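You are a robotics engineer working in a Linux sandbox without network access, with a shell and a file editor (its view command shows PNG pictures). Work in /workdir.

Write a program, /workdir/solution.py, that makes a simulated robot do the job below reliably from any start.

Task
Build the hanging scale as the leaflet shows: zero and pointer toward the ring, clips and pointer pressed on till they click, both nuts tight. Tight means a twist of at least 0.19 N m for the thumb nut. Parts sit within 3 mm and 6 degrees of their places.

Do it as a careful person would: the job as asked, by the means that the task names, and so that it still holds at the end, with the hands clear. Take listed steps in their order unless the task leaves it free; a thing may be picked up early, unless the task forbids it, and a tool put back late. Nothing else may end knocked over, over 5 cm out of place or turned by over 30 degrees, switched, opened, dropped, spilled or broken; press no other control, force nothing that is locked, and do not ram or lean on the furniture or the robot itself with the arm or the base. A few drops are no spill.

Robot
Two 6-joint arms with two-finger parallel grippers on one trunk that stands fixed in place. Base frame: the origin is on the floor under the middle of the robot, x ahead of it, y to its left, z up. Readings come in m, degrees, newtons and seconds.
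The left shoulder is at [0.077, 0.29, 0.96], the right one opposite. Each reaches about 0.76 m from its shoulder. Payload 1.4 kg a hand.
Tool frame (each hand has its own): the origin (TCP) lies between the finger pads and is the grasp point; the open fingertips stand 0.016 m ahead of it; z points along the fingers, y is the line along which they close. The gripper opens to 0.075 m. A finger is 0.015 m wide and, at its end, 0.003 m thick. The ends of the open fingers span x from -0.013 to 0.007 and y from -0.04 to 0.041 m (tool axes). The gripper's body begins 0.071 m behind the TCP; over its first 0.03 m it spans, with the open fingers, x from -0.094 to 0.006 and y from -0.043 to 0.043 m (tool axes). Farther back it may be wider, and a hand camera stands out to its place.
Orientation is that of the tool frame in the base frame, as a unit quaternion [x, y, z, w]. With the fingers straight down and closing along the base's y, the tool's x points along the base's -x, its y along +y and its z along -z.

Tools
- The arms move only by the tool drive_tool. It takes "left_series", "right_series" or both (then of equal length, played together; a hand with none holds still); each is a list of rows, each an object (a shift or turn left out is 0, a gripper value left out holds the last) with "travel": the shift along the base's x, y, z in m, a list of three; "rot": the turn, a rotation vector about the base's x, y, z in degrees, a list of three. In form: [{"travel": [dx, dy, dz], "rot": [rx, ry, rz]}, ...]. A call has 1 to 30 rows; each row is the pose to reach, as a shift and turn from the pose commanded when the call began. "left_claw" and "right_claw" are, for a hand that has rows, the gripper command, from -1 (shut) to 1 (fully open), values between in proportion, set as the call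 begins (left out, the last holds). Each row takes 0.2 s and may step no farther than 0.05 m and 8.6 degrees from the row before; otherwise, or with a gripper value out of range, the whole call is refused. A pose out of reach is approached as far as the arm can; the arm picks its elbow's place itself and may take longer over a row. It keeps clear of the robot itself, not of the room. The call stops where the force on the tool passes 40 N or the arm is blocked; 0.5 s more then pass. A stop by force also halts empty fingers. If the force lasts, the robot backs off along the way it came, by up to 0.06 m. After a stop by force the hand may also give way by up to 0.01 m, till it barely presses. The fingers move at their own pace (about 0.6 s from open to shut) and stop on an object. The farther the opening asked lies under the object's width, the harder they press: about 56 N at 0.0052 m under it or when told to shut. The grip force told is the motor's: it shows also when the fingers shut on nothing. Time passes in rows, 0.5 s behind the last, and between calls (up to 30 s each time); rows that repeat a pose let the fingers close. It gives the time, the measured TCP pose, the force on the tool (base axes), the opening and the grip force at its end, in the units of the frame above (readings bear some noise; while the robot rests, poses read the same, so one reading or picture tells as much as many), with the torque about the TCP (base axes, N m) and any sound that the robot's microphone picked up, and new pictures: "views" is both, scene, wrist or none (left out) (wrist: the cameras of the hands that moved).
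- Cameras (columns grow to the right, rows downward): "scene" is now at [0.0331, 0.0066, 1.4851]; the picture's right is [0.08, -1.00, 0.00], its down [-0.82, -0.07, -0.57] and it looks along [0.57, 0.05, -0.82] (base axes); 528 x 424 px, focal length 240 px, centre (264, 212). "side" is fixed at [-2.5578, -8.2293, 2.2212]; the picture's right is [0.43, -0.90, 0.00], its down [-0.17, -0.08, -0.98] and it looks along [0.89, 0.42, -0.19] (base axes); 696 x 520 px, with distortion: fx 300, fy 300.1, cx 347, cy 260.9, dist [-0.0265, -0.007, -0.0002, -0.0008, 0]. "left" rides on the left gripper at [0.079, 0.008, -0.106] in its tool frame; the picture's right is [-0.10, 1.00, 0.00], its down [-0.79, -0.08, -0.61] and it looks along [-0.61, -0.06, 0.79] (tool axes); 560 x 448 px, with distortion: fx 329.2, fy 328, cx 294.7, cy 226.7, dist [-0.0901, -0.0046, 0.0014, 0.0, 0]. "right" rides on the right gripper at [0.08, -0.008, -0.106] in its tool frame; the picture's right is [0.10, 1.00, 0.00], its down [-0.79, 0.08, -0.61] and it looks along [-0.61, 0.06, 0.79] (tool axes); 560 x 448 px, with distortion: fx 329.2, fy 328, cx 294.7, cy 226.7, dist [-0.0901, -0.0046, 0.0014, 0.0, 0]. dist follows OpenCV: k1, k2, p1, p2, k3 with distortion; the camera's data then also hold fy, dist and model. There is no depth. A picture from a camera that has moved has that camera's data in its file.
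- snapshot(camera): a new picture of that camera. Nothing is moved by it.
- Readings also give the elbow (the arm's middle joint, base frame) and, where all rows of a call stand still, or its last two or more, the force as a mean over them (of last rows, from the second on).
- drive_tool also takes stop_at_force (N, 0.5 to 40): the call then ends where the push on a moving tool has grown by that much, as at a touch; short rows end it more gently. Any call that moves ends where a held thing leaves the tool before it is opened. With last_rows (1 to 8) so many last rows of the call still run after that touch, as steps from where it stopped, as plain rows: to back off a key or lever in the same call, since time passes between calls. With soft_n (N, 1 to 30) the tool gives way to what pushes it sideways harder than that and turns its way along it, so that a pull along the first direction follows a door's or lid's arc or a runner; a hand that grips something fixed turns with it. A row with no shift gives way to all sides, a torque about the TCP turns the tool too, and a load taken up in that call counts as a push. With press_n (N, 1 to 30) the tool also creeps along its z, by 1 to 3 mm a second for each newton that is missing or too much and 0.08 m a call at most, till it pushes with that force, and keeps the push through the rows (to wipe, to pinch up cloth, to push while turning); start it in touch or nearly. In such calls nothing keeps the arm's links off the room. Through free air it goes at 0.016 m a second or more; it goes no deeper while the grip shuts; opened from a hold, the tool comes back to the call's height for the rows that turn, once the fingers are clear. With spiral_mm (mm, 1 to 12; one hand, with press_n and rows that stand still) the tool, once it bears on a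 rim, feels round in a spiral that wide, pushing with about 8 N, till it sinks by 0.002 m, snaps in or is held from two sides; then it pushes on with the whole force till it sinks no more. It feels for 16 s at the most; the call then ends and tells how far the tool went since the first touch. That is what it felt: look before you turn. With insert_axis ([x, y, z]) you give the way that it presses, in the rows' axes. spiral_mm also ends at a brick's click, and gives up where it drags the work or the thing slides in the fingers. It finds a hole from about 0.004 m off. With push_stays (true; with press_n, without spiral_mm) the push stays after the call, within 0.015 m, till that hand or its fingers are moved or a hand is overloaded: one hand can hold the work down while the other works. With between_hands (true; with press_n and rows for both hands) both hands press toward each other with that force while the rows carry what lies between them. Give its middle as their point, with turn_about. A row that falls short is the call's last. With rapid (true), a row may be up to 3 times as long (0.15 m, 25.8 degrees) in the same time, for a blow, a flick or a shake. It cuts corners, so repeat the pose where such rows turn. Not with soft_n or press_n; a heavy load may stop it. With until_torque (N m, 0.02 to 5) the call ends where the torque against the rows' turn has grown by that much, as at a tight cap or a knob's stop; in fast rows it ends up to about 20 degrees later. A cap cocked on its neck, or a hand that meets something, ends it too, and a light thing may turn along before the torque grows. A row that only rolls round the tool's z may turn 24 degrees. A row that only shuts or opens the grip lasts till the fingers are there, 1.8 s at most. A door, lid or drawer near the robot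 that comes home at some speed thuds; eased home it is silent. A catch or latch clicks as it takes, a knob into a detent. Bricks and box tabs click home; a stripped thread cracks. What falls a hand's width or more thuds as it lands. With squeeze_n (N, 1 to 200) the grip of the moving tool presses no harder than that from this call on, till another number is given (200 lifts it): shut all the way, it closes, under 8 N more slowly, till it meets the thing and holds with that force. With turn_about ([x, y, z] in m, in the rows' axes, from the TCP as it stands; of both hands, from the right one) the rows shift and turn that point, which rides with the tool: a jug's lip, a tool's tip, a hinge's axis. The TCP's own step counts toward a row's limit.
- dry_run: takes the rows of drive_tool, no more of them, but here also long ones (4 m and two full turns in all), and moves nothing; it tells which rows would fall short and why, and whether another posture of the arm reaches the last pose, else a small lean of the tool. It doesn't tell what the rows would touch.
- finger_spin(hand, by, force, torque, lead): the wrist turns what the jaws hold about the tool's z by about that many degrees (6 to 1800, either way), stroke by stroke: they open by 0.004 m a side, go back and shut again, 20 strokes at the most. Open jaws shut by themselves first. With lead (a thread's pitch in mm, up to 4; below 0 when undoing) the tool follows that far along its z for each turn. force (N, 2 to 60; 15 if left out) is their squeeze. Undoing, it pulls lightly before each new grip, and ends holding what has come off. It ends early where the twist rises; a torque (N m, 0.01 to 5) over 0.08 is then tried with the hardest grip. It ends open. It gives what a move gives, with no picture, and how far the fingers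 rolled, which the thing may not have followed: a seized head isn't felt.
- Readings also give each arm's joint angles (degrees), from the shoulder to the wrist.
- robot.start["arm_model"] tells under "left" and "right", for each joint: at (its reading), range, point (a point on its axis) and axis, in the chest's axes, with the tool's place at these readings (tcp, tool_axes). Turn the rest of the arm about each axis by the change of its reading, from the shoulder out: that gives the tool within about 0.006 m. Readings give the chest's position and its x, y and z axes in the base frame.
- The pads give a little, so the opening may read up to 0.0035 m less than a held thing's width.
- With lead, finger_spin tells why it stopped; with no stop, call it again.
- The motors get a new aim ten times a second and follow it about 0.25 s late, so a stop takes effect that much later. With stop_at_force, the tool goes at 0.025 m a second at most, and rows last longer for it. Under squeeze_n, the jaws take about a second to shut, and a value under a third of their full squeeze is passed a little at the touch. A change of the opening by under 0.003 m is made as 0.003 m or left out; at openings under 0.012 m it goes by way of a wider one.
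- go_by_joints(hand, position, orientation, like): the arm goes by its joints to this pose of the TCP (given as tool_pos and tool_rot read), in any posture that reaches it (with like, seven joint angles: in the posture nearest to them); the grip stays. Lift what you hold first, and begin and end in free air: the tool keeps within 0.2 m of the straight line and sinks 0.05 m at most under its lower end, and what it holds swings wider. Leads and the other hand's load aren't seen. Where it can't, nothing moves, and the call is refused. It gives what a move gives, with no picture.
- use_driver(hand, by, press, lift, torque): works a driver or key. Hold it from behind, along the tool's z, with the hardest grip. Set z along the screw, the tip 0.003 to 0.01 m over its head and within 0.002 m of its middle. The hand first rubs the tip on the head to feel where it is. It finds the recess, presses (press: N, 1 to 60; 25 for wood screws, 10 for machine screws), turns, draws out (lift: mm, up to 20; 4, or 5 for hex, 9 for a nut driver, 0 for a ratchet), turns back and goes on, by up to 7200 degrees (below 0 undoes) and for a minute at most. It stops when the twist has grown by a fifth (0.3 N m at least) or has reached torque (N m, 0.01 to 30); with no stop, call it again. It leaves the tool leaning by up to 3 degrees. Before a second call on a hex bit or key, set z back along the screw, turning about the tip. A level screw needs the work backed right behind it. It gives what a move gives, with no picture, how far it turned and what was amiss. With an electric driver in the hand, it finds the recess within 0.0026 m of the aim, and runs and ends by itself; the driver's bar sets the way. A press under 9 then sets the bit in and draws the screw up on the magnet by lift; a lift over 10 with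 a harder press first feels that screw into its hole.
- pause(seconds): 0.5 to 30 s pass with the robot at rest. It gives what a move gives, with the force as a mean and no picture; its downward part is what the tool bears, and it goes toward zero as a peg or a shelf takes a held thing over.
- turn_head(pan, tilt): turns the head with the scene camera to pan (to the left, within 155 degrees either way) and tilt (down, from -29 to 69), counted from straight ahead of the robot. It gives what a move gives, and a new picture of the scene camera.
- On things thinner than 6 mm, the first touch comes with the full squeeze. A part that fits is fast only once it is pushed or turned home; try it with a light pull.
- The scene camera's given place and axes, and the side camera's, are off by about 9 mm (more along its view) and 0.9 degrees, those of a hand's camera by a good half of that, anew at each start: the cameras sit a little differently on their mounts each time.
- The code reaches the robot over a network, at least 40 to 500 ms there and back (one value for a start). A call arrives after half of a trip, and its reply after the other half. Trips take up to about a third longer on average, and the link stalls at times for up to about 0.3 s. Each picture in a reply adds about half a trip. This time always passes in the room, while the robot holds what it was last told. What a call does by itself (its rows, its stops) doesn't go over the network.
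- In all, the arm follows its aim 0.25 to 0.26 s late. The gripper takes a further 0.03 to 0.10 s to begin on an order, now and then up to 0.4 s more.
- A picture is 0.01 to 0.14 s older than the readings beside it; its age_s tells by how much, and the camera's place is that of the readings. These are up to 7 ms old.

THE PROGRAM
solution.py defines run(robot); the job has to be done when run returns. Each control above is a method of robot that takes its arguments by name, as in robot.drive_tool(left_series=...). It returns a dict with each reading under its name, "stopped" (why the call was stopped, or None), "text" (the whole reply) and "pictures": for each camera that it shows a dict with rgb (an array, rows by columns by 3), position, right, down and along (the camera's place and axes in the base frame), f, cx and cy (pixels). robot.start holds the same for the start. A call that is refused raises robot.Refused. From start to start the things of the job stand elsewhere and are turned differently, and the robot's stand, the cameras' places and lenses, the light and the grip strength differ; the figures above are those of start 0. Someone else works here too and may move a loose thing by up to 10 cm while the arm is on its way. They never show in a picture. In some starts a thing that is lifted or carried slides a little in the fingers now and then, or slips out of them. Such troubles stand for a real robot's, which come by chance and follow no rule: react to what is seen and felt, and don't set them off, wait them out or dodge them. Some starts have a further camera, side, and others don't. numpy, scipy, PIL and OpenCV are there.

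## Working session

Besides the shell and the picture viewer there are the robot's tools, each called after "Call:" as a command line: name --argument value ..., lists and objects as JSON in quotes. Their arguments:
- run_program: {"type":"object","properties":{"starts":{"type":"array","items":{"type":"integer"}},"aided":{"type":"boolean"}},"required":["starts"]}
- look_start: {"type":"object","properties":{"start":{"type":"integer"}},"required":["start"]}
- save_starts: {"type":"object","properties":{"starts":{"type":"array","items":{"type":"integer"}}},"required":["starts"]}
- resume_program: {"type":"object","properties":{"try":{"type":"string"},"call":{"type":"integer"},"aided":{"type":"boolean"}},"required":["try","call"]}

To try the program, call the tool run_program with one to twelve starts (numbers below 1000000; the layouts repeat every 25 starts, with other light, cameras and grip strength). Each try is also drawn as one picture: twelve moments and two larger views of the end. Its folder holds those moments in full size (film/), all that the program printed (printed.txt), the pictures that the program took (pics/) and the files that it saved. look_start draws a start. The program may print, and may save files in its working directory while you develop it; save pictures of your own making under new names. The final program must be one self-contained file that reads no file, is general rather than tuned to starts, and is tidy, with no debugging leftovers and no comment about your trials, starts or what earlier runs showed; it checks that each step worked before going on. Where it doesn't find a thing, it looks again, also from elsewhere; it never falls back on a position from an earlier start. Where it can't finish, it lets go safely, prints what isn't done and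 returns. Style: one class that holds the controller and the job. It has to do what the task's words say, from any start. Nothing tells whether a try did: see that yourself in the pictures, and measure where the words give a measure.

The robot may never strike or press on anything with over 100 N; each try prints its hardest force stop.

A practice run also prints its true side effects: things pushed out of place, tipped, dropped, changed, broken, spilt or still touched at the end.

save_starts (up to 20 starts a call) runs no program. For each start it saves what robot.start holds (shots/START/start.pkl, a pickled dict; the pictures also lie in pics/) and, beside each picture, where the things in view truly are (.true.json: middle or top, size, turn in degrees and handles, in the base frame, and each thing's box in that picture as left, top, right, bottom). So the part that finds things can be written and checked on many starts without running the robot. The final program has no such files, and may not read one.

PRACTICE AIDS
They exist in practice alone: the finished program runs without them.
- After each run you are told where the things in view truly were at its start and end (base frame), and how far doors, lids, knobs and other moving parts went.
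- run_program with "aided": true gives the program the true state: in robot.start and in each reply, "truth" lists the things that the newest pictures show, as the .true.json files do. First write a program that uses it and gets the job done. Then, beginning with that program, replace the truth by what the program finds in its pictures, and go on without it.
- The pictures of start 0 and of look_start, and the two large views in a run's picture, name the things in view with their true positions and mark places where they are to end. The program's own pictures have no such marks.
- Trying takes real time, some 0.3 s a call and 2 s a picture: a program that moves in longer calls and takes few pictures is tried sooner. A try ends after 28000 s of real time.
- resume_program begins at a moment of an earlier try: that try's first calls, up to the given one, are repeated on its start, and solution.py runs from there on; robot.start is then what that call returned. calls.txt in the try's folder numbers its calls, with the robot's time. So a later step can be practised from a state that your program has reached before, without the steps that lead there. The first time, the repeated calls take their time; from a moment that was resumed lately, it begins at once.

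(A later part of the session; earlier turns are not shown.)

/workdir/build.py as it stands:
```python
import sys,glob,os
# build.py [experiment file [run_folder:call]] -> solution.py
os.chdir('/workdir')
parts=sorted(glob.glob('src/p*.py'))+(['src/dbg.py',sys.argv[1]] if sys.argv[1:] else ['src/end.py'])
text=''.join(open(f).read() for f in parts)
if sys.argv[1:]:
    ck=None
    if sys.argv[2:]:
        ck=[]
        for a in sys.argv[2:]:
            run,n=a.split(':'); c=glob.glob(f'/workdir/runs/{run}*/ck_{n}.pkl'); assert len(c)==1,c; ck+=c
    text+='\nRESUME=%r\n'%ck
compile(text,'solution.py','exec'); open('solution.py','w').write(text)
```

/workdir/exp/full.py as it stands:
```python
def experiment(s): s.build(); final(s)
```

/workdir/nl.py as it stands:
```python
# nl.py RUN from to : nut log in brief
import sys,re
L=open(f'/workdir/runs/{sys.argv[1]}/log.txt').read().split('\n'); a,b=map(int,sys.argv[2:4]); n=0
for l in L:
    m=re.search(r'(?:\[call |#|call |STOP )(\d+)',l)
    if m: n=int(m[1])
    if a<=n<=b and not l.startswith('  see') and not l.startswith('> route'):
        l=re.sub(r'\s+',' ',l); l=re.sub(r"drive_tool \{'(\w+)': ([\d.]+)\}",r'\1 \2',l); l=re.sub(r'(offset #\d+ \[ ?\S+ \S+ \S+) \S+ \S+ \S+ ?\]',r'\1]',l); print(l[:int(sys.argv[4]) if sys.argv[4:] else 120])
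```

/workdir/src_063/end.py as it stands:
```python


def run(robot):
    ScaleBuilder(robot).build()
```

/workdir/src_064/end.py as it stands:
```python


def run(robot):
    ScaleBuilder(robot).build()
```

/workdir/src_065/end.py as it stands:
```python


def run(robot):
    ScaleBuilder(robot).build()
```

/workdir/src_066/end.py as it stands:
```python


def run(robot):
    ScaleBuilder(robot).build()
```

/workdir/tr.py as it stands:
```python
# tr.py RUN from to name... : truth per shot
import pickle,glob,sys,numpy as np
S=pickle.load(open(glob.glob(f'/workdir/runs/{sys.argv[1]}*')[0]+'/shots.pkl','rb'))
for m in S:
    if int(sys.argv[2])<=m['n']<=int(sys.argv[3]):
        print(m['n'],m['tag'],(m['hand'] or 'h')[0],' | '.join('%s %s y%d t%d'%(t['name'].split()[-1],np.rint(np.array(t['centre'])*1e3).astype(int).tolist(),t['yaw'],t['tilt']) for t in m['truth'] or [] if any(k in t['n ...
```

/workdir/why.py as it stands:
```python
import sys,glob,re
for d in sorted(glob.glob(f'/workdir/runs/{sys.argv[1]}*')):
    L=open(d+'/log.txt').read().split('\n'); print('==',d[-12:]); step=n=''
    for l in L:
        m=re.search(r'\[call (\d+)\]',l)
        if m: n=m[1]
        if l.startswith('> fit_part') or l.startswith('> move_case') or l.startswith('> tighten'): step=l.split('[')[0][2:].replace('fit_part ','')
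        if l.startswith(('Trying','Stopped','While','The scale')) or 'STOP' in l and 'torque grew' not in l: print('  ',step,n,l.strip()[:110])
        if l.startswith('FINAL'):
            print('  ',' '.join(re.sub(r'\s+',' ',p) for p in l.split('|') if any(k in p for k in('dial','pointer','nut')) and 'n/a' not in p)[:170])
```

```bash
cd /workdir && ls runs/056_start130 runs/061_start130 | head -40 | tr '\n' ' '; grep -n "'cradle'" -A2 src/p2.py | cut -c1-220 | head -8; grep -n "'nut'" src/p2.py | cut -c1-260;  python nl.py 061_start130 0 5000 130 | tail -20
```

```text
runs/056_start130: calls.txt ck_157.pkl ck_219.pkl ck_260.pkl ck_289.pkl ck_315.pkl ck_388.pkl ck_441.pkl ck_495.pkl ck_555.pkl ck_641.pkl ck_666.pkl ck_71.pkl ck_715.pkl ck_927.pkl film film.png log.txt pics printed.txt shots.pkl solution.py  runs/061_start130: calls.txt film film.png log.txt pics printed.txt shots.pkl solution.py 36:    'cradle': [box(-129, 129, -80, 80, 0, 18, 'wood')] + both_sides(lambda k: [
37-        tube(k * x, j * y, 18, z, 6, 'wood') for j in (-1, 1) for x, y, z in ((65, 65, 41), (101, 19, 62))]),
38-    'board': [box(-130, 130, -55, 55, 0, 8, 'wood'), box(-4, 4, 8, 48, 8, 17, 'wood'), box(-89, -81, 8, 48, 8, 17, 'wood'),
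34:    'nut': [tube(0, 0, 0.6, 21.8, 5.7, 'brass'), tube(0, 0, 21.8, 32.2, 12.55, 'brass'), tube(0, 0, 32.2, 33, 11.7, 'brass'),
45:       'nut': 2, 'clip': 2}
48:ROUND = {'pinion': (0, 90), 'clip': (0, 180, 90), 'nut': (0, 180, 90, 71.5)}  # with the tilts at which they come to rest
50:SMALL = ('clip', 'nut')  # these fit between the fingers however they lie
59:    'pointer': [(0, 0, 58)], 'cover': [(0, 0, 46)], 'nut': [(-106, 0, 61.3), (106, 0, 61.3)]}.items()}
62:         'dial': [57], 'pointer': [64], 'nut': [66]}
80:    'nut': [(0, 0, 27, 0, 25.4, 6, 0), (0, 0, 25.5, 0, 25.4, 3, 3)],
> seek nut [call 157]
add nut [750. 71.5 751.8] h-136.4 t90.7 #162
> seek nut [call 162]
add nut [750.3 70. 752. ] h-136.3 t90.3 #164
rest [761.7 58. 752.5] h-136.3 t90.0 [-0.7 0.7 0. ]
7
[735.1 86. 778.3] h-92.5 t127.0 stretch 507.8752757762204 [-0.5 0.4 -0.8]
 call 170 press_n 2 l [741. 84.6 775.2] F [-0.5 -0.9 3.4] w 0.0 41.8 
 bear 172 [-2.1 2.1 -3. ] moved [ 1.5 -1.1 0.8 -0.6 -0.5 -0. ] F [ 9.6 -2.8 -1. ] 
 bear 174 [-2.1 2.1 -3. ] moved [ 1. -1.3 -0.1 -0.2 -0.3 0.1] F [ 7.3 -2.3 -1.8] 
 bear 176 [-2.1 2.1 -3. ] moved [-3.9 3.6 -5.9 0.6 1.5 0.4] F [2.8 0.4 1.3] 
 bear 178 [-2.1 2.1 -3. ] moved [-4.8 3.4 -9.6 1.2 1.4 -0.1] F [ 5.8 -1.3 -2.8] 
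> seek nut [call 180]
add nut [755.5 70.5 751.2] h-144.4 t71.6 #182
```

View /workdir/runs/056_start130/film.png

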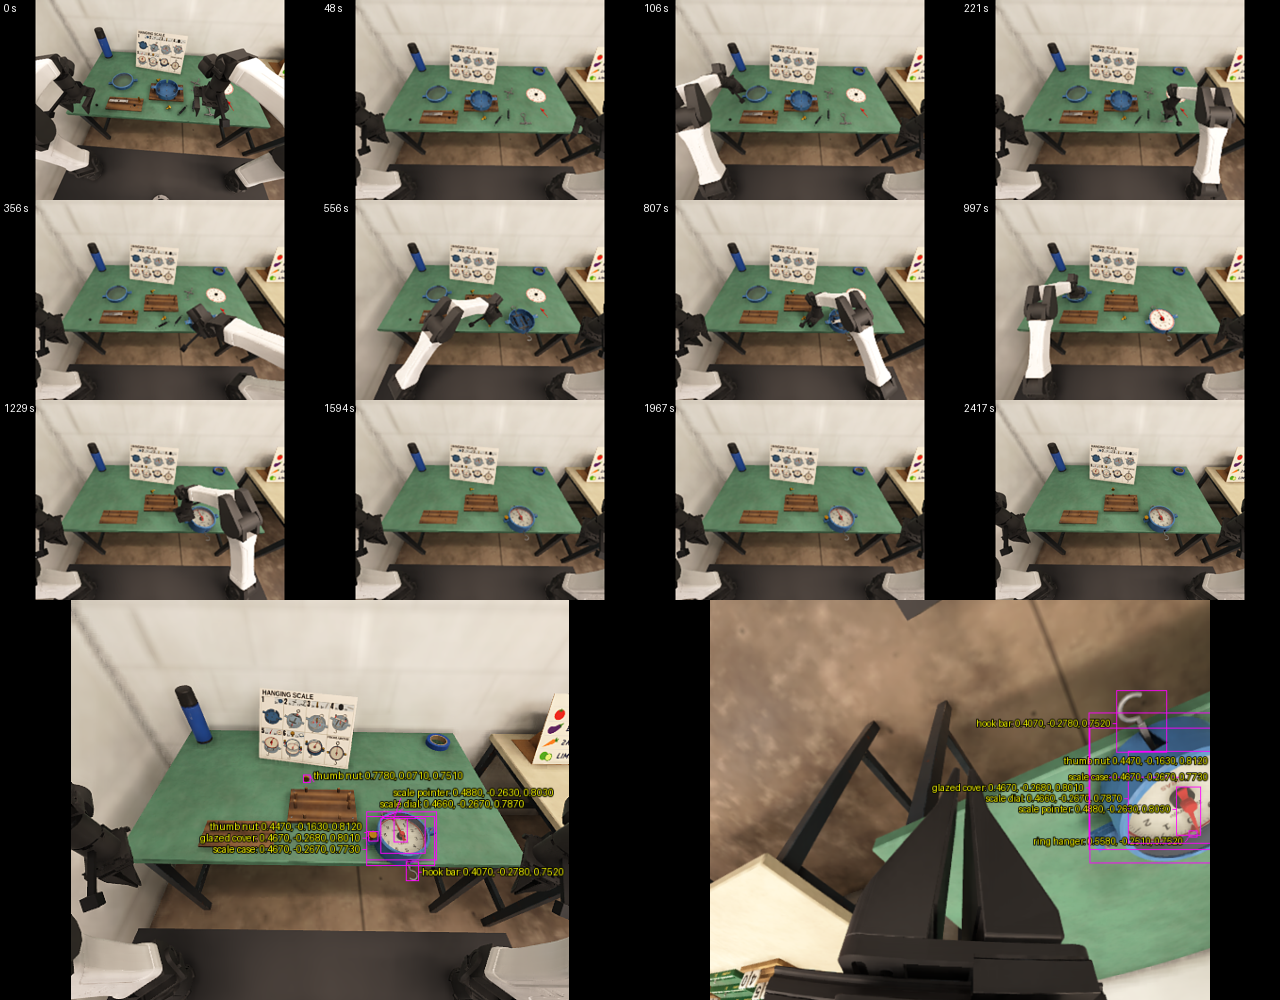

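```bash
cd /workdir && rm -rf src_067 && cp -r src src_067 && python build.py exp/full.py
```

```text
(no output)
```

Call:
run_program --starts '[187,188,189,190,191,193,195,196,198,202,206,209]' --aided true

```text
start 187: the program ran to its end; ended at 1854 s after 1000 calls; force stops 0; side effects: none; picture: runs/067_start187/film.png
truly, at the start (base frame, m): ring hanger middle [0.419, -0.279, 0.748], turned -89.0 degrees; hook bar middle [0.71, -0.206, 0.748], turned 38.0 degrees; coil spring middle [0.446, -0.08, 0.746], turned 123.0 degrees; coil spring middle [0.431, 0.083, 0.746], turned -123.0 degrees; brass pinion middle [0.47, 0.245, 0.778], turned -90.0 degrees; bearing bridge middle [0.462, 0.364, 0.76], turned -95.0 degrees; scale dial middle [0.71, -0.402, 0.745], turned 1.0 degrees; glazed cover middle [0.725, 0.401, 0.755], turned -157.0 degrees; scale pointer middle [0.427, -0.148, 0.746], turned -95.0 degrees; push clip middle [0.431, 0.459, 0.754], turned -130.0 degrees; thumb nut middle [0.403, -0.007, 0.753], turned -163.0 degrees; push clip middle [0.609, 0.218, 0.746], turned 130.0 degrees; thumb nut middle [0.372, 0.296, 0.753], turned -82.0 degrees; scale case middle [0.575, 0.05, 0.791], turned -90.0 degrees
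truly, at the end (base frame, m): ring hanger middle [0.445, 0.012, 0.752], turned -148.0 degrees; hook bar middle [0.364, 0.143, 0.752], turned -148.0 degrees; scale dial middle [0.397, 0.091, 0.787], turned -148.0 degrees; glazed cover middle [0.395, 0.091, 0.801], turned 32.0 degrees; scale pointer middle [0.408, 0.072, 0.803], turned -148.0 degrees; thumb nut middle [0.486, 0.146, 0.812], turned -174.0 degrees; thumb nut middle [0.306, 0.035, 0.812], turned -9.0 degrees; scale case middle [0.396, 0.091, 0.773], turned -148.0 degrees
283 views, clock 1854 calls 1000 cpu 123 MB 216

start 188: the program ran to its end; ended at 2097 s after 1094 calls; force stops 0; side effects: none; picture: runs/067_start188/film.png
truly, at the start (base frame, m): ring hanger middle [0.505, -0.126, 0.748], turned 156.0 degrees; hook bar middle [0.718, -0.108, 0.748], turned -76.0 degrees; coil spring middle [0.489, 0.001, 0.746], turned -88.0 degrees; coil spring middle [0.484, -0.28, 0.746], turned -3.0 degrees; brass pinion middle [0.52, 0.295, 0.778], turned -90.0 degrees; bearing bridge middle [0.481, 0.386, 0.751], turned -86.0 degrees; scale dial middle [0.624, -0.337, 0.745], turned -94.0 degrees; glazed cover middle [0.77, 0.445, 0.755], turned 43.0 degrees; scale pointer middle [0.502, -0.458, 0.746], turned 89.0 degrees; push clip middle [0.424, 0.294, 0.746], turned -63.0 degrees; thumb nut middle [0.464, 0.485, 0.761], turned -7.0 degrees; thumb nut middle [0.501, 0.173, 0.753], turned -36.0 degrees
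truly, at the end (base frame, m): ring hanger middle [0.548, -0.128, 0.752], turned -82.0 degrees; hook bar middle [0.396, -0.15, 0.752], turned -81.0 degrees; brass pinion middle [0.457, -0.141, 0.774], turned 173.0 degrees; scale dial middle [0.457, -0.142, 0.787], turned -82.0 degrees; glazed cover middle [0.457, -0.142, 0.801], turned -82.0 degrees; scale pointer middle [0.478, -0.139, 0.803], turned -82.0 degrees; thumb nut middle [0.472, -0.246, 0.812], turned -157.0 degrees; thumb nut middle [0.441, -0.036, 0.812], turned -175.0 degrees; scale case middle [0.456, -0.141, 0.773], turned -82.0 degrees
307 views, clock 2097 calls 1094 cpu 137 MB 232

start 189: the program ran to its end; ended at 2011 s after 1212 calls; force stops 0; side effects: none; picture: runs/067_start189/film.png
truly, at the start (base frame, m): ring hanger middle [0.579, -0.335, 0.748], turned 15.0 degrees; hook bar middle [0.711, -0.197, 0.748], turned -81.0 degrees; coil spring middle [0.492, -0.328, 0.746], turned -170.0 degrees; coil spring middle [0.501, -0.163, 0.746], turned 3.0 degrees; brass pinion middle [0.57, 0.195, 0.778], turned -90.0 degrees; bearing bridge middle [0.551, 0.291, 0.759], turned -82.0 degrees; scale dial middle [0.738, -0.424, 0.745], turned -89.0 degrees; glazed cover middle [0.779, 0.417, 0.755], turned 77.0 degrees; scale pointer middle [0.526, -0.524, 0.746], turned 119.0 degrees; push clip middle [0.469, 0.32, 0.746], turned 14.0 degrees; thumb nut middle [0.507, 0.51, 0.753], turned 31.0 degrees; push clip middle [0.53, 0.113, 0.746], turned 62.0 degrees; thumb nut middle [0.522, 0.045, 0.753], turned -66.0 degrees
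truly, at the end (base frame, m): hook bar middle [0.425, -0.206, 0.752], turned -82.0 degrees; scale dial middle [0.485, -0.197, 0.787], turned -82.0 degrees; glazed cover middle [0.485, -0.198, 0.801], turned -82.0 degrees; scale pointer middle [0.507, -0.194, 0.803], turned -81.0 degrees; thumb nut middle [0.5, -0.303, 0.812], turned -124.0 degrees; thumb nut middle [0.47, -0.093, 0.812], turned -15.0 degrees; scale case middle [0.485, -0.198, 0.773], turned -82.0 degrees
340 views, clock 2011 calls 1212 cpu 154 MB 210

start 190: the program ran to its end; ended at 1058 s after 748 calls; force stops 0; side effects: none; picture: runs/067_start190/film.png
truly, at the start (base frame, m): ring hanger middle [0.543, -0.445, 0.748], turned -9.0 degrees; hook bar middle [0.679, -0.244, 0.748], turned -95.0 degrees; coil spring middle [0.434, -0.106, 0.746], turned -10.0 degrees; coil spring middle [0.431, -0.35, 0.746], turned -10.0 degrees; brass pinion middle [0.52, 0.145, 0.778], turned -90.0 degrees; bearing bridge middle [0.478, 0.277, 0.751], turned -87.0 degrees; scale dial middle [0.755, -0.427, 0.745], turned -27.0 degrees; glazed cover middle [0.724, 0.323, 0.755], turned 89.0 degrees; scale pointer middle [0.458, -0.56, 0.746], turned 125.0 degrees; push clip middle [0.511, -0.028, 0.746], turned 67.0 degrees; thumb nut middle [0.49, -0.13, 0.753], turned 31.0 degrees; push clip middle [0.482, 0.033, 0.746], turned -94.0 degrees; thumb nut middle [0.474, 0.077, 0.753], turned 167.0 degrees; scale case middle [0.625, -0.05, 0.791], turned -90.0 degrees
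truly, at the end (base frame, m): ring hanger middle [0.543, -0.445, 0.748], turned -9.0 degrees; hook bar middle [0.679, -0.244, 0.748], turned -95.0 degrees; coil spring middle [0.429, -0.467, 0.746], turned -180.0 degrees; coil spring middle [0.438, 0.013, 0.746], turned -149.0 degrees; brass pinion middle [0.52, 0.145, 0.778], turned -90.0 degrees; bearing bridge middle [0.478, 0.277, 0.751], turned -87.0 degrees; scale dial middle [0.755, -0.427, 0.745], turned -27.0 degrees; glazed cover middle [0.724, 0.323, 0.755], turned 89.0 degrees; scale pointer middle [0.458, -0.56, 0.746], turned 125.0 degrees; push clip middle [0.511, -0.028, 0.746], turned 67.0 degrees; thumb nut middle [0.479, -0.442, 0.751], turned 31.0 degrees; push clip middle [0.482, 0.033, 0.746], turned -94.0 degrees; thumb nut middle [0.474, 0.077, 0.753], turned 167.0 degrees; scale case middle [0.449, -0.279, 0.773], turned -60.0 degrees
212 views, clock 1058 calls 748 cpu 91 MB 203

start 191: the program ran to its end; ended at 2149 s after 1279 calls; force stops 0; side effects: none; picture: runs/067_start191/film.png
truly, at the start (base frame, m): ring hanger middle [0.491, -0.382, 0.748], turned -21.0 degrees; hook bar middle [0.672, -0.265, 0.748], turned 120.0 degrees; coil spring middle [0.416, 0.034, 0.746], turned -84.0 degrees; coil spring middle [0.442, -0.15, 0.746], turned -112.0 degrees; brass pinion middle [0.47, 0.145, 0.778], turned -90.0 degrees; bearing bridge middle [0.471, 0.293, 0.76], turned -91.0 degrees; scale dial middle [0.74, -0.453, 0.745], turned -13.0 degrees; glazed cover middle [0.737, 0.299, 0.755], turned 22.0 degrees; scale pointer middle [0.454, -0.578, 0.746], turned -166.0 degrees; push clip middle [0.509, 0.477, 0.746], turned -91.0 degrees; thumb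 nut middle [0.655, 0.116, 0.753], turned 128.0 degrees; push clip middle [0.434, 0.259, 0.754], turned 30.0 degrees; thumb nut middle [0.533, 0.127, 0.753], turned 105.0 degrees; scale case middle [0.575, -0.05, 0.791], turned -90.0 degrees
truly, at the end (base frame, m): ring hanger middle [0.371, 0.108, 0.752], turned 24.0 degrees; hook bar middle [0.436, -0.031, 0.752], turned 24.0 degrees; scale dial middle [0.411, 0.024, 0.787], turned 24.0 degrees; glazed cover middle [0.411, 0.023, 0.801], turned 25.0 degrees; scale pointer middle [0.401, 0.044, 0.803], turned 25.0 degrees; thumb nut middle [0.506, 0.068, 0.812], turned -112.0 degrees; thumb nut middle [0.314, -0.021, 0.812], turned -20.0 degrees
339 views, clock 2148 calls 1279 cpu 142 MB 225

start 193: the program ran to its end; ended at 2564 s after 1634 calls; force stops 0; side effects: none; picture: runs/067_start193/film.png
truly, at the start (base frame, m): ring hanger middle [0.41, -0.365, 0.748], turned -136.0 degrees; hook bar middle [0.62, -0.022, 0.748], turned 88.0 degrees; coil spring middle [0.372, 0.281, 0.746], turned 12.0 degrees; coil spring middle [0.391, -0.164, 0.746], turned -139.0 degrees; brass pinion middle [0.42, 0.395, 0.778], turned -90.0 degrees; bearing bridge middle [0.42, 0.542, 0.76], turned -90.0 degrees; scale dial middle [0.622, -0.237, 0.745], turned -94.0 degrees; glazed cover middle [0.692, 0.594, 0.755], turned 166.0 degrees; scale pointer middle [0.361, -0.015, 0.746], turned 10.0 degrees; thumb nut middle [0.382, 0.518, 0.761], turned -79.0 degrees; push clip middle [0.326, 0.549, 0.748], turned -101.0 degrees; thumb nut middle [0.518, 0.371, 0.753], turned -82.0 degrees; scale case middle [0.525, 0.2, 0.791], turned -90.0 degrees
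truly, at the end (base frame, m): ring hanger middle [0.283, -0.074, 0.752], turned 115.0 degrees; brass pinion middle [0.366, -0.035, 0.774], turned 34.0 degrees; scale dial middle [0.366, -0.035, 0.787], turned 113.0 degrees; glazed cover middle [0.368, -0.036, 0.801], turned 115.0 degrees; scale pointer middle [0.347, -0.045, 0.803], turned 116.0 degrees; thumb nut middle [0.322, 0.061, 0.812], turned 26.0 degrees; thumb nut middle [0.411, -0.132, 0.812], turned 70.0 degrees
455 views, clock 2564 calls 1634 cpu 214 MB 299

start 195: the program ran to its end; ended at 1264 s after 490 calls; force stops 0; side effects: none; picture: runs/067_start195/film.png
truly, at the start (base frame, m): ring hanger middle [0.408, -0.268, 0.748], turned 127.0 degrees; hook bar middle [0.64, -0.2, 0.748], turned -86.0 degrees; coil spring middle [0.431, -0.094, 0.746], turned -133.0 degrees; coil spring middle [0.444, 0.075, 0.746], turned 175.0 degrees; brass pinion middle [0.47, 0.195, 0.778], turned -90.0 degrees; bearing bridge middle [0.468, 0.31, 0.759], turned -89.0 degrees; scale dial middle [0.637, -0.379, 0.745], turned 61.0 degrees; glazed cover middle [0.703, 0.384, 0.755], turned 38.0 degrees; scale pointer middle [0.403, -0.454, 0.746], turned 144.0 degrees; push clip middle [0.402, 0.317, 0.754], turned -15.0 degrees; thumb nut middle [0.372, 0.138, 0.753], turned -39.0 degrees; push clip middle [0.521, 0.3, 0.746], turned 76.0 degrees; thumb nut middle [0.366, 0.046, 0.753], turned 141.0 degrees; scale case middle [0.575, 0.0, 0.791], turned -90.0 degrees
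truly, at the end (base frame, m): ring hanger middle [0.427, -0.372, 0.748], turned 89.0 degrees; hook bar middle [0.64, -0.2, 0.748], turned -86.0 degrees; coil spring middle [0.381, 0.468, 0.746], turned -30.0 degrees; brass pinion middle [0.47, 0.195, 0.778], turned -90.0 degrees; bearing bridge middle [0.468, 0.31, 0.759], turned -89.0 degrees; scale dial middle [0.637, -0.379, 0.745], turned 61.0 degrees; glazed cover middle [0.703, 0.384, 0.755], turned 38.0 degrees; scale pointer middle [0.403, -0.454, 0.746], turned 144.0 degrees; push clip middle [0.402, 0.317, 0.754], turned -15.0 degrees; thumb nut middle [0.564, 0.377, 0.751], turned 60.0 degrees; push clip middle [0.521, 0.3, 0.746], turned 76.0 degrees; thumb nut middle [0.359, -0.131, 0.751], turned 150.0 degrees; scale case middle [0.386, 0.057, 0.782], turned 138.0 degrees
172 views, clock 1264 calls 490 cpu 76 MB 232

start 196: the program ran to its end; ended at 1824 s after 1035 calls; force stops 0; side effects: none; picture: runs/067_start196/film.png
truly, at the start (base frame, m): ring hanger middle [0.467, -0.281, 0.748], turned -87.0 degrees; hook bar middle [0.549, -0.174, 0.748], turned -86.0 degrees; coil spring middle [0.459, 0.047, 0.746], turned -34.0 degrees; coil spring middle [0.419, -0.06, 0.746], turned -118.0 degrees; brass pinion middle [0.47, 0.245, 0.778], turned -90.0 degrees; bearing bridge middle [0.443, 0.344, 0.756], turned -91.0 degrees; scale dial middle [0.634, -0.359, 0.745], turned 178.0 degrees; glazed cover middle [0.726, 0.408, 0.755], turned 52.0 degrees; scale pointer middle [0.404, -0.408, 0.746], turned 137.0 degrees; push clip middle [0.404, 0.355, 0.754], turned 37.0 degrees; thumb nut middle [0.36, 0.254, 0.751], turned -173.0 degrees; push clip middle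 [0.459, 0.177, 0.746], turned -27.0 degrees; thumb nut middle [0.398, 0.15, 0.753], turned 61.0 degrees; scale case middle [0.575, 0.05, 0.791], turned -90.0 degrees
truly, at the end (base frame, m): ring hanger middle [0.472, -0.11, 0.752], turned -122.0 degrees; hook bar middle [0.342, -0.029, 0.752], turned -122.0 degrees; brass pinion middle [0.393, -0.061, 0.774], turned 58.0 degrees; scale dial middle [0.392, -0.061, 0.787], turned -122.0 degrees; glazed cover middle [0.394, -0.061, 0.801], turned -122.0 degrees; scale pointer middle [0.412, -0.073, 0.803], turned -121.0 degrees; thumb nut middle [0.449, 0.028, 0.812], turned 47.0 degrees; thumb nut middle [0.337, -0.152, 0.812], turned 1.0 degrees; scale case middle [0.393, -0.062, 0.773], turned -122.0 degrees
290 views, clock 1824 calls 1035 cpu 140 MB 231

start 198: the program ran to its end; ended at 1679 s after 986 calls; force stops 0; side effects: none; picture: runs/067_start198/film.png
truly, at the start (base frame, m): ring hanger middle [0.443, -0.205, 0.748], turned -164.0 degrees; hook bar middle [0.616, -0.113, 0.748], turned 84.0 degrees; coil spring middle [0.438, -0.001, 0.746], turned -16.0 degrees; coil spring middle [0.426, 0.194, 0.746], turned 140.0 degrees; brass pinion middle [0.47, 0.345, 0.778], turned -90.0 degrees; bearing bridge middle [0.449, 0.46, 0.759], turned -79.0 degrees; scale dial middle [0.754, -0.301, 0.745], turned 46.0 degrees; glazed cover middle [0.785, 0.478, 0.755], turned 150.0 degrees; scale pointer middle [0.492, -0.354, 0.746], turned -101.0 degrees; push clip middle [0.516, 0.356, 0.746], turned -53.0 degrees; thumb nut middle [0.592, 0.408, 0.753], turned -148.0 degrees; push clip middle [0.371, 0.382, 0.746], turned 78.0 degrees; thumb nut middle [0.578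, 0.323, 0.753], turned -60.0 degrees
truly, at the end (base frame, m): ring hanger middle [0.488, -0.061, 0.752], turned -125.0 degrees; hook bar middle [0.362, 0.027, 0.752], turned -125.0 degrees; scale dial middle [0.412, -0.007, 0.787], turned -125.0 degrees; glazed cover middle [0.413, -0.008, 0.801], turned 55.0 degrees; scale pointer middle [0.43, -0.02, 0.803], turned -125.0 degrees; thumb nut middle [0.351, -0.095, 0.812], turned -37.0 degrees; thumb nut middle [0.473, 0.079, 0.812], turned -162.0 degrees
282 views, clock 1679 calls 986 cpu 146 MB 260

start 202: the program ran to its end; ended at 1938 s after 1271 calls; force stops 0; side effects: none; picture: runs/067_start202/film.png
truly, at the start (base frame, m): ring hanger middle [0.387, -0.351, 0.748], turned -4.0 degrees; hook bar middle [0.671, -0.201, 0.748], turned -80.0 degrees; coil spring middle [0.406, -0.081, 0.746], turned 37.0 degrees; coil spring middle [0.474, -0.272, 0.746], turned -163.0 degrees; brass pinion middle [0.47, 0.195, 0.778], turned -90.0 degrees; bearing bridge middle [0.47, 0.342, 0.76], turned -90.0 degrees; scale dial middle [0.639, -0.415, 0.745], turned -124.0 degrees; glazed cover middle [0.71, 0.354, 0.755], turned 166.0 degrees; scale pointer middle [0.41, -0.498, 0.746], turned 92.0 degrees; push clip middle [0.407, 0.472, 0.746], turned -163.0 degrees; thumb nut middle [0.428, 0.377, 0.761], turned -40.0 degrees; push clip middle [0.446, 0.464, 0.746], turned 74.0 degrees; thumb nut middle [0.403, 0.056, 0.753], turned 164.0 degrees; scale case middle [0.575, 0.0, 0.791], turned -90.0 degrees
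truly, at the end (base frame, m): ring hanger middle [0.35, 0.073, 0.752], turned 29.0 degrees; hook bar middle [0.423, -0.062, 0.752], turned 30.0 degrees; scale dial middle [0.394, -0.009, 0.787], turned 29.0 degrees; glazed cover middle [0.394, -0.009, 0.801], turned -152.0 degrees; scale pointer middle [0.384, 0.011, 0.803], turned 28.0 degrees; thumb nut middle [0.488, 0.041, 0.812], turned 58.0 degrees; thumb nut middle [0.301, -0.059, 0.812], turned 2.0 degrees
333 views, clock 1938 calls 1271 cpu 163 MB 221

start 206: the program ran to its end; ended at 2117 s after 1404 calls; force stops 0; side effects: none; picture: runs/067_start206/film.png
truly, at the start (base frame, m): ring hanger middle [0.559, -0.208, 0.748], turned 122.0 degrees; hook bar middle [0.748, -0.182, 0.748], turned 43.0 degrees; coil spring middle [0.456, -0.06, 0.746], turned -53.0 degrees; coil spring middle [0.458, 0.088, 0.746], turned 84.0 degrees; brass pinion middle [0.52, 0.245, 0.778], turned -90.0 degrees; bearing bridge middle [0.52, 0.392, 0.76], turned -90.0 degrees; scale dial middle [0.739, -0.416, 0.745], turned -18.0 degrees; glazed cover middle [0.777, 0.4, 0.755], turned -160.0 degrees; scale pointer middle [0.487, -0.379, 0.746], turned -144.0 degrees; push clip middle [0.472, 0.321, 0.754], turned -58.0 degrees; thumb nut middle [0.46, 0.217, 0.754], turned -86.0 degrees; push clip middle [0.438, 0.153, 0.746], turned -180.0 degrees; thumb nut middle [0.48, 0.012, 0.753], turned -172.0 degrees; scale case middle [0.625, 0.05, 0.791], turned -90.0 degrees
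truly, at the end (base frame, m): ring hanger middle [0.471, -0.047, 0.752], turned -156.0 degrees; hook bar middle [0.408, 0.093, 0.752], turned -156.0 degrees; scale dial middle [0.433, 0.038, 0.787], turned -156.0 degrees; glazed cover middle [0.432, 0.037, 0.801], turned -156.0 degrees; scale pointer middle [0.442, 0.017, 0.803], turned -155.0 degrees; thumb nut middle [0.336, -0.006, 0.812], turned 56.0 degrees; thumb nut middle [0.53, 0.081, 0.812], turned 53.0 degrees
366 views, clock 2116 calls 1404 cpu 199 MB 221

start 209: the program ran to its end; ended at 2311 s after 1538 calls; force stops 0; side effects: none; picture: runs/067_start209/film.png
truly, at the start (base frame, m): ring hanger middle [0.528, -0.372, 0.748], turned -17.0 degrees; hook bar middle [0.676, -0.2, 0.748], turned -92.0 degrees; coil spring middle [0.716, -0.006, 0.746], turned -160.0 degrees; coil spring middle [0.418, -0.062, 0.746], turned 85.0 degrees; brass pinion middle [0.47, 0.195, 0.778], turned -90.0 degrees; bearing bridge middle [0.436, 0.342, 0.751], turned -93.0 degrees; scale dial middle [0.707, -0.436, 0.745], turned -95.0 degrees; glazed cover middle [0.637, 0.371, 0.755], turned 72.0 degrees; scale pointer middle [0.541, -0.503, 0.746], turned 17.0 degrees; push clip middle [0.374, 0.394, 0.746], turned -132.0 degrees; thumb nut middle [0.478, 0.473, 0.753], turned -178.0 degrees; push clip middle [0.432, 0.509, 0.746], turned 166.0 degrees; thumb nut middle [0.394, 0.115, 0.753], turned -10.0 degrees; scale case middle [0.575, 0.0, 0.791], turned -90.0 degrees
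truly, at the end (base frame, m): ring hanger middle [0.359, 0.076, 0.752], turned 22.0 degrees; hook bar middle [0.416, -0.067, 0.752], turned 22.0 degrees; coil spring middle [0.361, -0.02, 0.753], turned -159.0 degrees; brass pinion middle [0.393, -0.011, 0.774], turned 35.0 degrees; bearing bridge middle [0.394, -0.011, 0.765], turned -158.0 degrees; scale dial middle [0.392, -0.011, 0.787], turned 22.0 degrees; glazed cover middle [0.393, -0.011, 0.801], turned 22.0 degrees; scale pointer middle [0.385, 0.01, 0.803], turned 22.0 degrees; push clip middle [0.339, -0.032, 0.774], turned -125.0 degrees; thumb nut middle [0.491, 0.029, 0.812], turned 13.0 degrees; push clip middle [0.447, 0.011, 0.774], turned 83.0 degrees; thumb nut middle [0.295, -0.05, 0.812], turned -42.0 degrees
423 views, clock 2311 calls 1538 cpu 204 MB 226
```

```bash
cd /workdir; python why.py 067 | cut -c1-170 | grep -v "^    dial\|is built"
```

```text
== 067_start187
== 067_start188
== 067_start189
== 067_start190
   hook bar 0  736 Stopped, as the hook bar could not be picked up. Not fitted: hook bar, hanger, spring, spring, pinion, bridge,
== 067_start191
   clip 1  404 STOP 453 drive_tool stopped in row 5 (left hand): it sank and bears again, or is held from two sides; the comm
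== 067_start193
   pinion 0  316 STOP 325 drive_tool stopped in row 2 (left hand): the held thing left the tool; the commanded pose is now the 
   pinion 0  316 Trying again: the hand met something, or lost its load.
   bridge 0  384 STOP 385 drive_tool stopped in row 5 (left hand): the held thing left the tool; the commanded pose is now the 
   bridge 0  384 Trying again: the arm met something on its way, or lost its load.
   cover 0  1041 Trying again: the cover does not go on.
== 067_start195
   move_case  160 Trying again: something lies under the case.
   move_case  355 Stopped, as no spring found. Not fitted: hook bar, hanger, spring, spring, pinion, bridge, clip, clip, dial, p
== 067_start196
   cover 0  523 STOP 534 drive_tool stopped in row 2 (left hand): the held thing left the tool; the commanded pose is now the 
   cover 0  523 Trying again: the hand met something, or lost its load.
   cover 0  534 STOP 535 drive_tool stopped in row 1 (left hand): the held thing left the tool; the commanded pose is now the 
== 067_start198
== 067_start202
== 067_start206
== 067_start209
   dial 0  502 STOP 637 drive_tool stopped in row 5 (right hand): it sank and bears again, or is held from two sides; the com
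   dial 0  502 Trying again: the dial does not go on.
   nut 0  930 STOP 931 drive_tool stopped in row 6 (right hand): the held thing left the tool; the commanded pose is now the
   nut 0  930 Trying again: the arm met something on its way, or lost its load.
```

```bash
cd /workdir && n=$(grep -n "> fit_part hook bar" runs/067_start190/log.txt | head -1 | cut -d: -f1); tail -n +$n runs/067_start190/log.txt | grep -v "^> route" | sed -E 's/\s+/ /g' | cut -c1-130 | head -64
```

```text
> fit_part hook bar 0 [call 131]
<route 20.8 right 175 tilt 30 from [ 693.6 -246.3 740.6] h-94.9 t0.3 to [ 623.8 -405.4 740.4] h-150.0 t0.0 cpu 0.5
<route 20.8 right 175 tilt 30 from [ 693.6 -246.3 740.6] h-94.9 t0.3 to [ 623.8 -405.4 740.4] h-150.0 t0.0 cpu 0.5
<route 8.5 right 175 tilt 30 from [ 693.6 -246.3 740.6] h-94.9 t0.3 to [455.8 -93.4 740.4] h-150.0 t0.0 cpu 0.6
<route 5.6 left 33 tilt 15 from [438.5 13.1 742.2] h30.1 t0.3 to [438.2 12.3 740.5] h30.0 t0.0 cpu 0.2
> take spring [call 131]
 see #134 l spring 0.91 170 [-1.1 -2.4 -2.2 0.5 0.3 -0.4]
 see #134 l spring 0.97 37 [-0. 0. -0.1 -0. -0. -0. ]
 see #134 l spring 1.0 38 [ 0. 0. -0. 0. 0. 0.]
 see #137 l spring 0.9 185 [-1.6 -1. 0.1 0. -0. -0.2]
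 lower left -1.6 Fz 4.9
 grip w 12.0
 see #143 l spring 0.89 139 [-0.5 0.3 -0. -0. -0. -0.1]
 see #143 l spring 0.9 143 [-0.7 0.7 0.7 -0. -0. -0.2]
< take True
> put spring [call 143]
 see #145 l spring 0.9 140 [-0.3 0.1 -0.1 -0. -0. 0. ]
 lower left -2.3 Fz 7.3
 grip w 30.0
 see #151 l spring 0.87 176 [-0.8 -1.7 0.3 -0. 0. -0.4]
<route 5.9 right 31 tilt 0 from [ 432.8 -103.9 740.6] h170.1 t0.2 to [ 426.2 -467.7 740.5] h0.0 t0.0 cpu 0.2
> take spring [call 151]
 see #154 r spring 0.89 173 [ 2.4 -1.8 0.1 0.3 -0. 0.1]
 see #154 r spring 0.95 38 [-0. 0.2 0.1 -0. 0. -0. ]
 see #154 r spring 1.0 40 [ 0.1 0. -0. -0. 0. -0. ]
 see #157 r spring 0.88 190 [ 0. -0.5 -0.2 0. 0.1 -0.1]
 lower left -2.0 Fz 6.2
 grip w 12.0
 see #162 r spring 0.89 142 [ 0.3 -0.3 -0.3 -0. 0. 0.2]
 see #162 r spring 0.89 143 [ 0.3 -0.2 -0.5 -0. 0. 0.1]
< take True
> put spring [call 162]
 see #165 r spring 0.61 104 [ 0.7 0.8 -0.4 -0. 0. -0.5]
 see #165 r spring 0.88 152 [ 1.4 0.7 -1. 0. -0. 0.1]
 lower left -2.5 Fz 5.2
 grip w 30.0
 see #171 r spring 0.94 189 [-0.1 -0.5 -0.3 -0.2 0. 0.3]
> seek nut [call 171]
add nut [ 491. -130.7 753.4] h-59.5 t90.1 #174
<route 9.3 right 15 tilt 22 from [ 505.2 -122.3 753. ] h120.5 t90.0 to [ 482.1 -430.2 745.6] h150.0 t71.5 cpu 0.9
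> take nut [call 174]
 see #176 r nut 0.8 93 [-0.4 -0.7 0. 0. -0.1 -0. ]
 see #178 r nut 0.85 109 [-1. -0.3 0.8 -0. 0. 0.1]
 lower left -0.4 Fz 2.6
 grip w 24.6
 see #183 r nut 0.53 62 [ 0.2 -0.2 0. 0. -0. 0.2]
 see #183 r nut 0.74 78 [ 0.2 -0.8 0.6 -0. 0. 0.7]
< take True
> put nut [call 183]
 see #185 r nut 0.79 81 [-0.2 -1. 0.7 0. -0. 0.1]
 lower left -0.6 Fz 8.4
 grip w 42.6
 see #191 r nut 0.86 84 [ 2.8 -0.6 0. 0. -0. 2.4]
<route 20.8 right 175 tilt 30 from [ 693.6 -246.3 740.6] h-94.9 t0.3 to [ 623.8 -405.4 740.4] h-150.0 t0.0 cpu 0.5
<route 8.5 right 175 tilt 30 from [ 693.6 -246.3 740.6] h-94.9 t0.3 to [455.8 -93.4 740.4] h-150.0 t0.0 cpu 0.7
<route 5.6 left 33 tilt 15 from [437.5 10.5 740.8] h29.6 t0.1 to [438.2 12.3 740.5] h30.0 t0.0 cpu 0.3
> take spring [call 191]
 see #194 l spring 0.81 155 [ 1.4 2. -1. 0.1 0.1 0.2]
 see #194 l spring 0.97 38 [ 0. 0. -0. -0. -0. -0.]
 see #194 l spring 1.0 39 [ 0. 0. -0. 0. 0. 0.]
 see #197 l spring 0.87 180 [-0.4 -0. 0. 0.1 0.1 -0. ]
 lower left -1.3 Fz 7.0
 grip w 12.0
 see #202 l spring 0.83 127 [-0.9 -0.3 -0.1 0. -0. -0.1]
```

```bash
cd /workdir && python nl.py 067_start195 0 500 130 | grep -v "^ grip\|^ lower\|< take" | head -120
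```

```text
 call 5 turn_head {'pan': 0, 'tilt': 50} r [ 229.7 -429.2 958.8] F [ 2.1 -2.7 1.9] w 75.1 0.1 
add case [568.2 -9.2 790.2] h90.0 t0.0 #6
add board [442.6 303.3 748. ] h89.9 t0.6 #53
add pinion [468.3 200.6 777.4] h0.0 t0.6 #55
add cover [702.9 389.1 752.5] h37.9 t0.3 #55
add dial [ 639.2 -381.1 743.2] h62.1 t0.4 #58
add hook bar [ 641.5 -204.1 748.1] h-85.3 t0.2 #58
add hanger [ 407.1 -267.4 749.6] h127.7 t2.5 #60
add bridge [465.8 314.2 759.1] h91.4 t6.6 #63
add spring [445.4 76.4 747.2] h175.7 t0.2 #63
add spring [434.6 -93.4 747. ] h47.6 t0.0 #63
add pointer [ 400.4 -453.5 746.8] h144.5 t0.4 #66
add nut [366.6 50.3 753.9] h51.8 t90.4 #69
add nut [371.9 140.3 754.2] h-129.2 t89.8 #71
add clip [518.5 302.4 746.9] h0.0 t0.0 #73
add clip [399.5 319.6 754.6] h0.0 t0.2 #73
CHECKPOINT survey 73 t=202
> move_case [call 73]
> work_spot [call 73]
<spot [390.3 60.3 740.8] h135.0 t0.0
<route 5.9 left 44 tilt 0 from [445.4 76.4 741. ] h175.7 t0.2 to [378.3 468.3 740.9] h-30.0 t0.0 cpu 0.3
> take spring [call 73]
> put spring [call 84]
> seek nut [call 93]
add nut [366.9 50.1 754.3] h51.7 t90.5 #96
<route 7.1 left 37 tilt 7 from [353.9 60.3 753.4] h51.7 t90.0 to [ 366.2 -116.1 746. ] h0.0 t71.5 cpu 1.1
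> take nut [call 96]
> put nut [call 106]
> seek nut [call 114]
add nut [ 356.6 -128.8 751.5] h-13.8 t71.7 #117
> seek nut [call 117]
add nut [372.2 140.4 753.9] h-128.7 t90.3 #120
<route 10.3 left 16 tilt 30 from [385.1 130.1 753.4] h51.3 t90.0 to [573.9 372.2 746. ] h90.0 t71.5 cpu 1.1
> take nut [call 120]
> put nut [call 130]
> seek pinion [call 141]
add pinion [469.3 199.6 777.9] h0.0 t0.1 #143
> seek spring [call 143]
add spring [432.3 -94.1 746.5] h47.5 t0.1 #146
> seek nut [call 146]
add nut [ 357.2 -129.7 751.3] h-14.0 t71.7 #148
<route 0.5 left 150 tilt 30 from [576.9 1.6 758.8] h-89.7 t0.0 to None cpu 0.0
> take case [call 148]
> put case [call 160]
Trying again: something lies under the case.
> empty_hands [call 173]
> seek_case [call 173]
> move_case [call 175]
> work_spot [call 175]
<spot [ 378.3 -179.7 740.8] h-90.0 t0.0
<route 9.9 right 36 tilt 16 from [ 437.6 -243.8 741.4] h127.7 t2.5 to [ 465.2 -371.7 740.8] h90.0 t0.0 cpu 0.5
> take hanger [call 175]
> put hanger [call 189]
<route 5.5 right 29 tilt 15 from [432.3 -94.1 741. ] h47.5 t0.1 to [ 522.3 -299.7 740.9] h0.0 t0.0 cpu 0.3
> take spring [call 197]
> seek spring [call 199]
> seek_case [call 256]
> seek_case [call 355]
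Traceback (most recent call last):
 File "solution.py", line 2438, in _persist
 try: ScaleBuilder.persist(s,step,*a)
 ~~~~~~~~~~~~~~~~~~~~^^^^^^^^^^^
 File "solution.py", line 2307, in persist
 return step(*arguments)
 File "solution.py", line 2408, in f
 r=getattr(ScaleBuilder,name)(s,*a,**k)
 File "solution.py", line 1931, in move_case
 self.put_aside(way[0])
 ~~~~~~~~~~~~~~^^^^^^^^
 File "solution.py", line 1874, in put_aside
 self.fetch(thing, np.minimum(self.seating(thing['kind'], 0, self.site[None])[0].min(0), 20), False)
 ~~~~~~~~~~^^^^^^^^^^^^^^^^^^^^^^^^^^^^^^^^^^^^^^^^^^^^^^^^^^^^^^^^^^^^^^^^^^^^^^^^^^^^^^^^^^^^^^^^^
 File "solution.py", line 1910, in fetch
 if self.take(thing, hand, grasp):
 ~~~~~~~~~^^^^^^^^^^^^^^^^^^^^
 File "solution.py", line 2408, in f
 r=getattr(ScaleBuilder,name)(s,*a,**k)
 File "solution.py", line 1738, in take
 self.seek(thing)
 ~~~~~~~~~^^^^^^^
 File "solution.py", line 2408, in f
 r=getattr(ScaleBuilder,name)(s,*a,**k)
 File "solution.py", line 1638, in seek
 self.find(kind, place)
 ~~~~~~~~~^^^^^^^^^^^^^
 File "solution.py", line 1240, in find
 raise RuntimeError(f'no {kind} found')
RuntimeError: no spring found

Stopped, as no spring found. Not fitted: hook bar, hanger, spring, spring, pinion, bridge, clip, clip, dial, pointer, cover, nut, 
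> empty_hands [call 486]
FINAL hook bar [-368.7 60.8 -13.5 136. 0. ] | hanger [-348.1 212.8 -13. -49. 0. ] | spring [-16.7 30.4 -15.5 89. 0. ] | spring [-8
```

```bash
cd /workdir && python tr.py 067_start195 140 200 spring case | cut -c1-220; grep -n "" runs/067_start195/log.txt | sed -n '/> take case/,/Trying/p' | cut -c1-120
```

```text
141 put l spring [431, -94, 746] y-133 t0 | spring [381, 468, 746] y-30 t0 | case [575, 0, 791] y-90 t0
143 seek l spring [431, -94, 746] y-133 t0 | spring [381, 468, 746] y-30 t0 | case [575, 0, 791] y-90 t0
146 seek r spring [431, -94, 746] y-133 t0 | spring [381, 468, 746] y-30 t0 | case [575, 0, 791] y-90 t0
148 seek r spring [402, 1, 746] y-134 t0 | spring [381, 468, 746] y-30 t0 | case [575, 0, 791] y-90 t0
151 take l spring [402, 1, 746] y-134 t0 | spring [381, 468, 746] y-30 t0 | case [575, 0, 791] y-90 t0
153 take l spring [402, 1, 746] y-134 t0 | spring [381, 468, 746] y-30 t0 | case [575, 0, 791] y-90 t0
160 take l spring [402, 1, 746] y-134 t0 | spring [381, 468, 746] y-30 t0 | case [563, 6, 813] y-91 t3
163 put l spring [402, 1, 746] y-134 t0 | spring [381, 468, 746] y-30 t0 | case [407, 56, 812] y138 t0
173 put l spring [402, -1, 746] y-133 t0 | spring [381, 468, 746] y-30 t0 | case [386, 57, 782] y138 t7
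175 seek_case l spring [402, -1, 746] y-133 t0 | spring [381, 468, 746] y-30 t0 | case [386, 57, 782] y138 t7
179 take r spring [402, -1, 746] y-133 t0 | spring [381, 468, 746] y-30 t0 | case [386, 57, 782] y138 t7
182 take r spring [402, -1, 746] y-133 t0 | spring [381, 468, 746] y-30 t0 | case [386, 57, 782] y138 t7
189 take r spring [402, -1, 746] y-133 t0 | spring [381, 468, 746] y-30 t0 | case [386, 57, 782] y138 t7
191 put r spring [402, -1, 746] y-133 t0 | spring [381, 468, 746] y-30 t0 | case [386, 57, 782] y138 t7
197 put r spring [402, -1, 746] y-133 t0 | spring [381, 468, 746] y-30 t0 | case [386, 57, 782] y138 t7
199 take r spring [402, -1, 746] y-133 t0 | spring [381, 468, 746] y-30 t0 | case [386, 57, 782] y138 t7
129:> take case [call 148]
130:  see #151 l case 0.71 580 [ 0.5  0.4 -1.2  0.2 -0.2  0.2]
131:  see #153 l case 0.65 502 [-1.6 -1.7 -0.3  0.1  0.  -0.3]
132:  lower left 2.1 Fz 1.9
133:  grip w 4.1
134:  see #160 l case 0.53 406 [-0.3  1.5 -0.2 -0.  -0.   0.1]
135:  see #160 l case 0.58 444 [ 0.2  1.8 -0.4  0.  -0.  -0.2]
136:< take True
137:> put case [call 160]
138:  see #163 l case 0.22 168 [-0.1 -0.  -0.7  0.   0.   0.3]
139:  see #163 l case 0.54 392 [-1.3 -1.4 -3.4 -0.  -0.   1.9]
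140:  lower left 9.4 Fz 9.9
141:  grip w 20.7
142:  see #173 l case 0.67 608 [-5.5 -7.   8.5 -6.5  2.5  2.5]
143:Trying again: something lies under the case.
```

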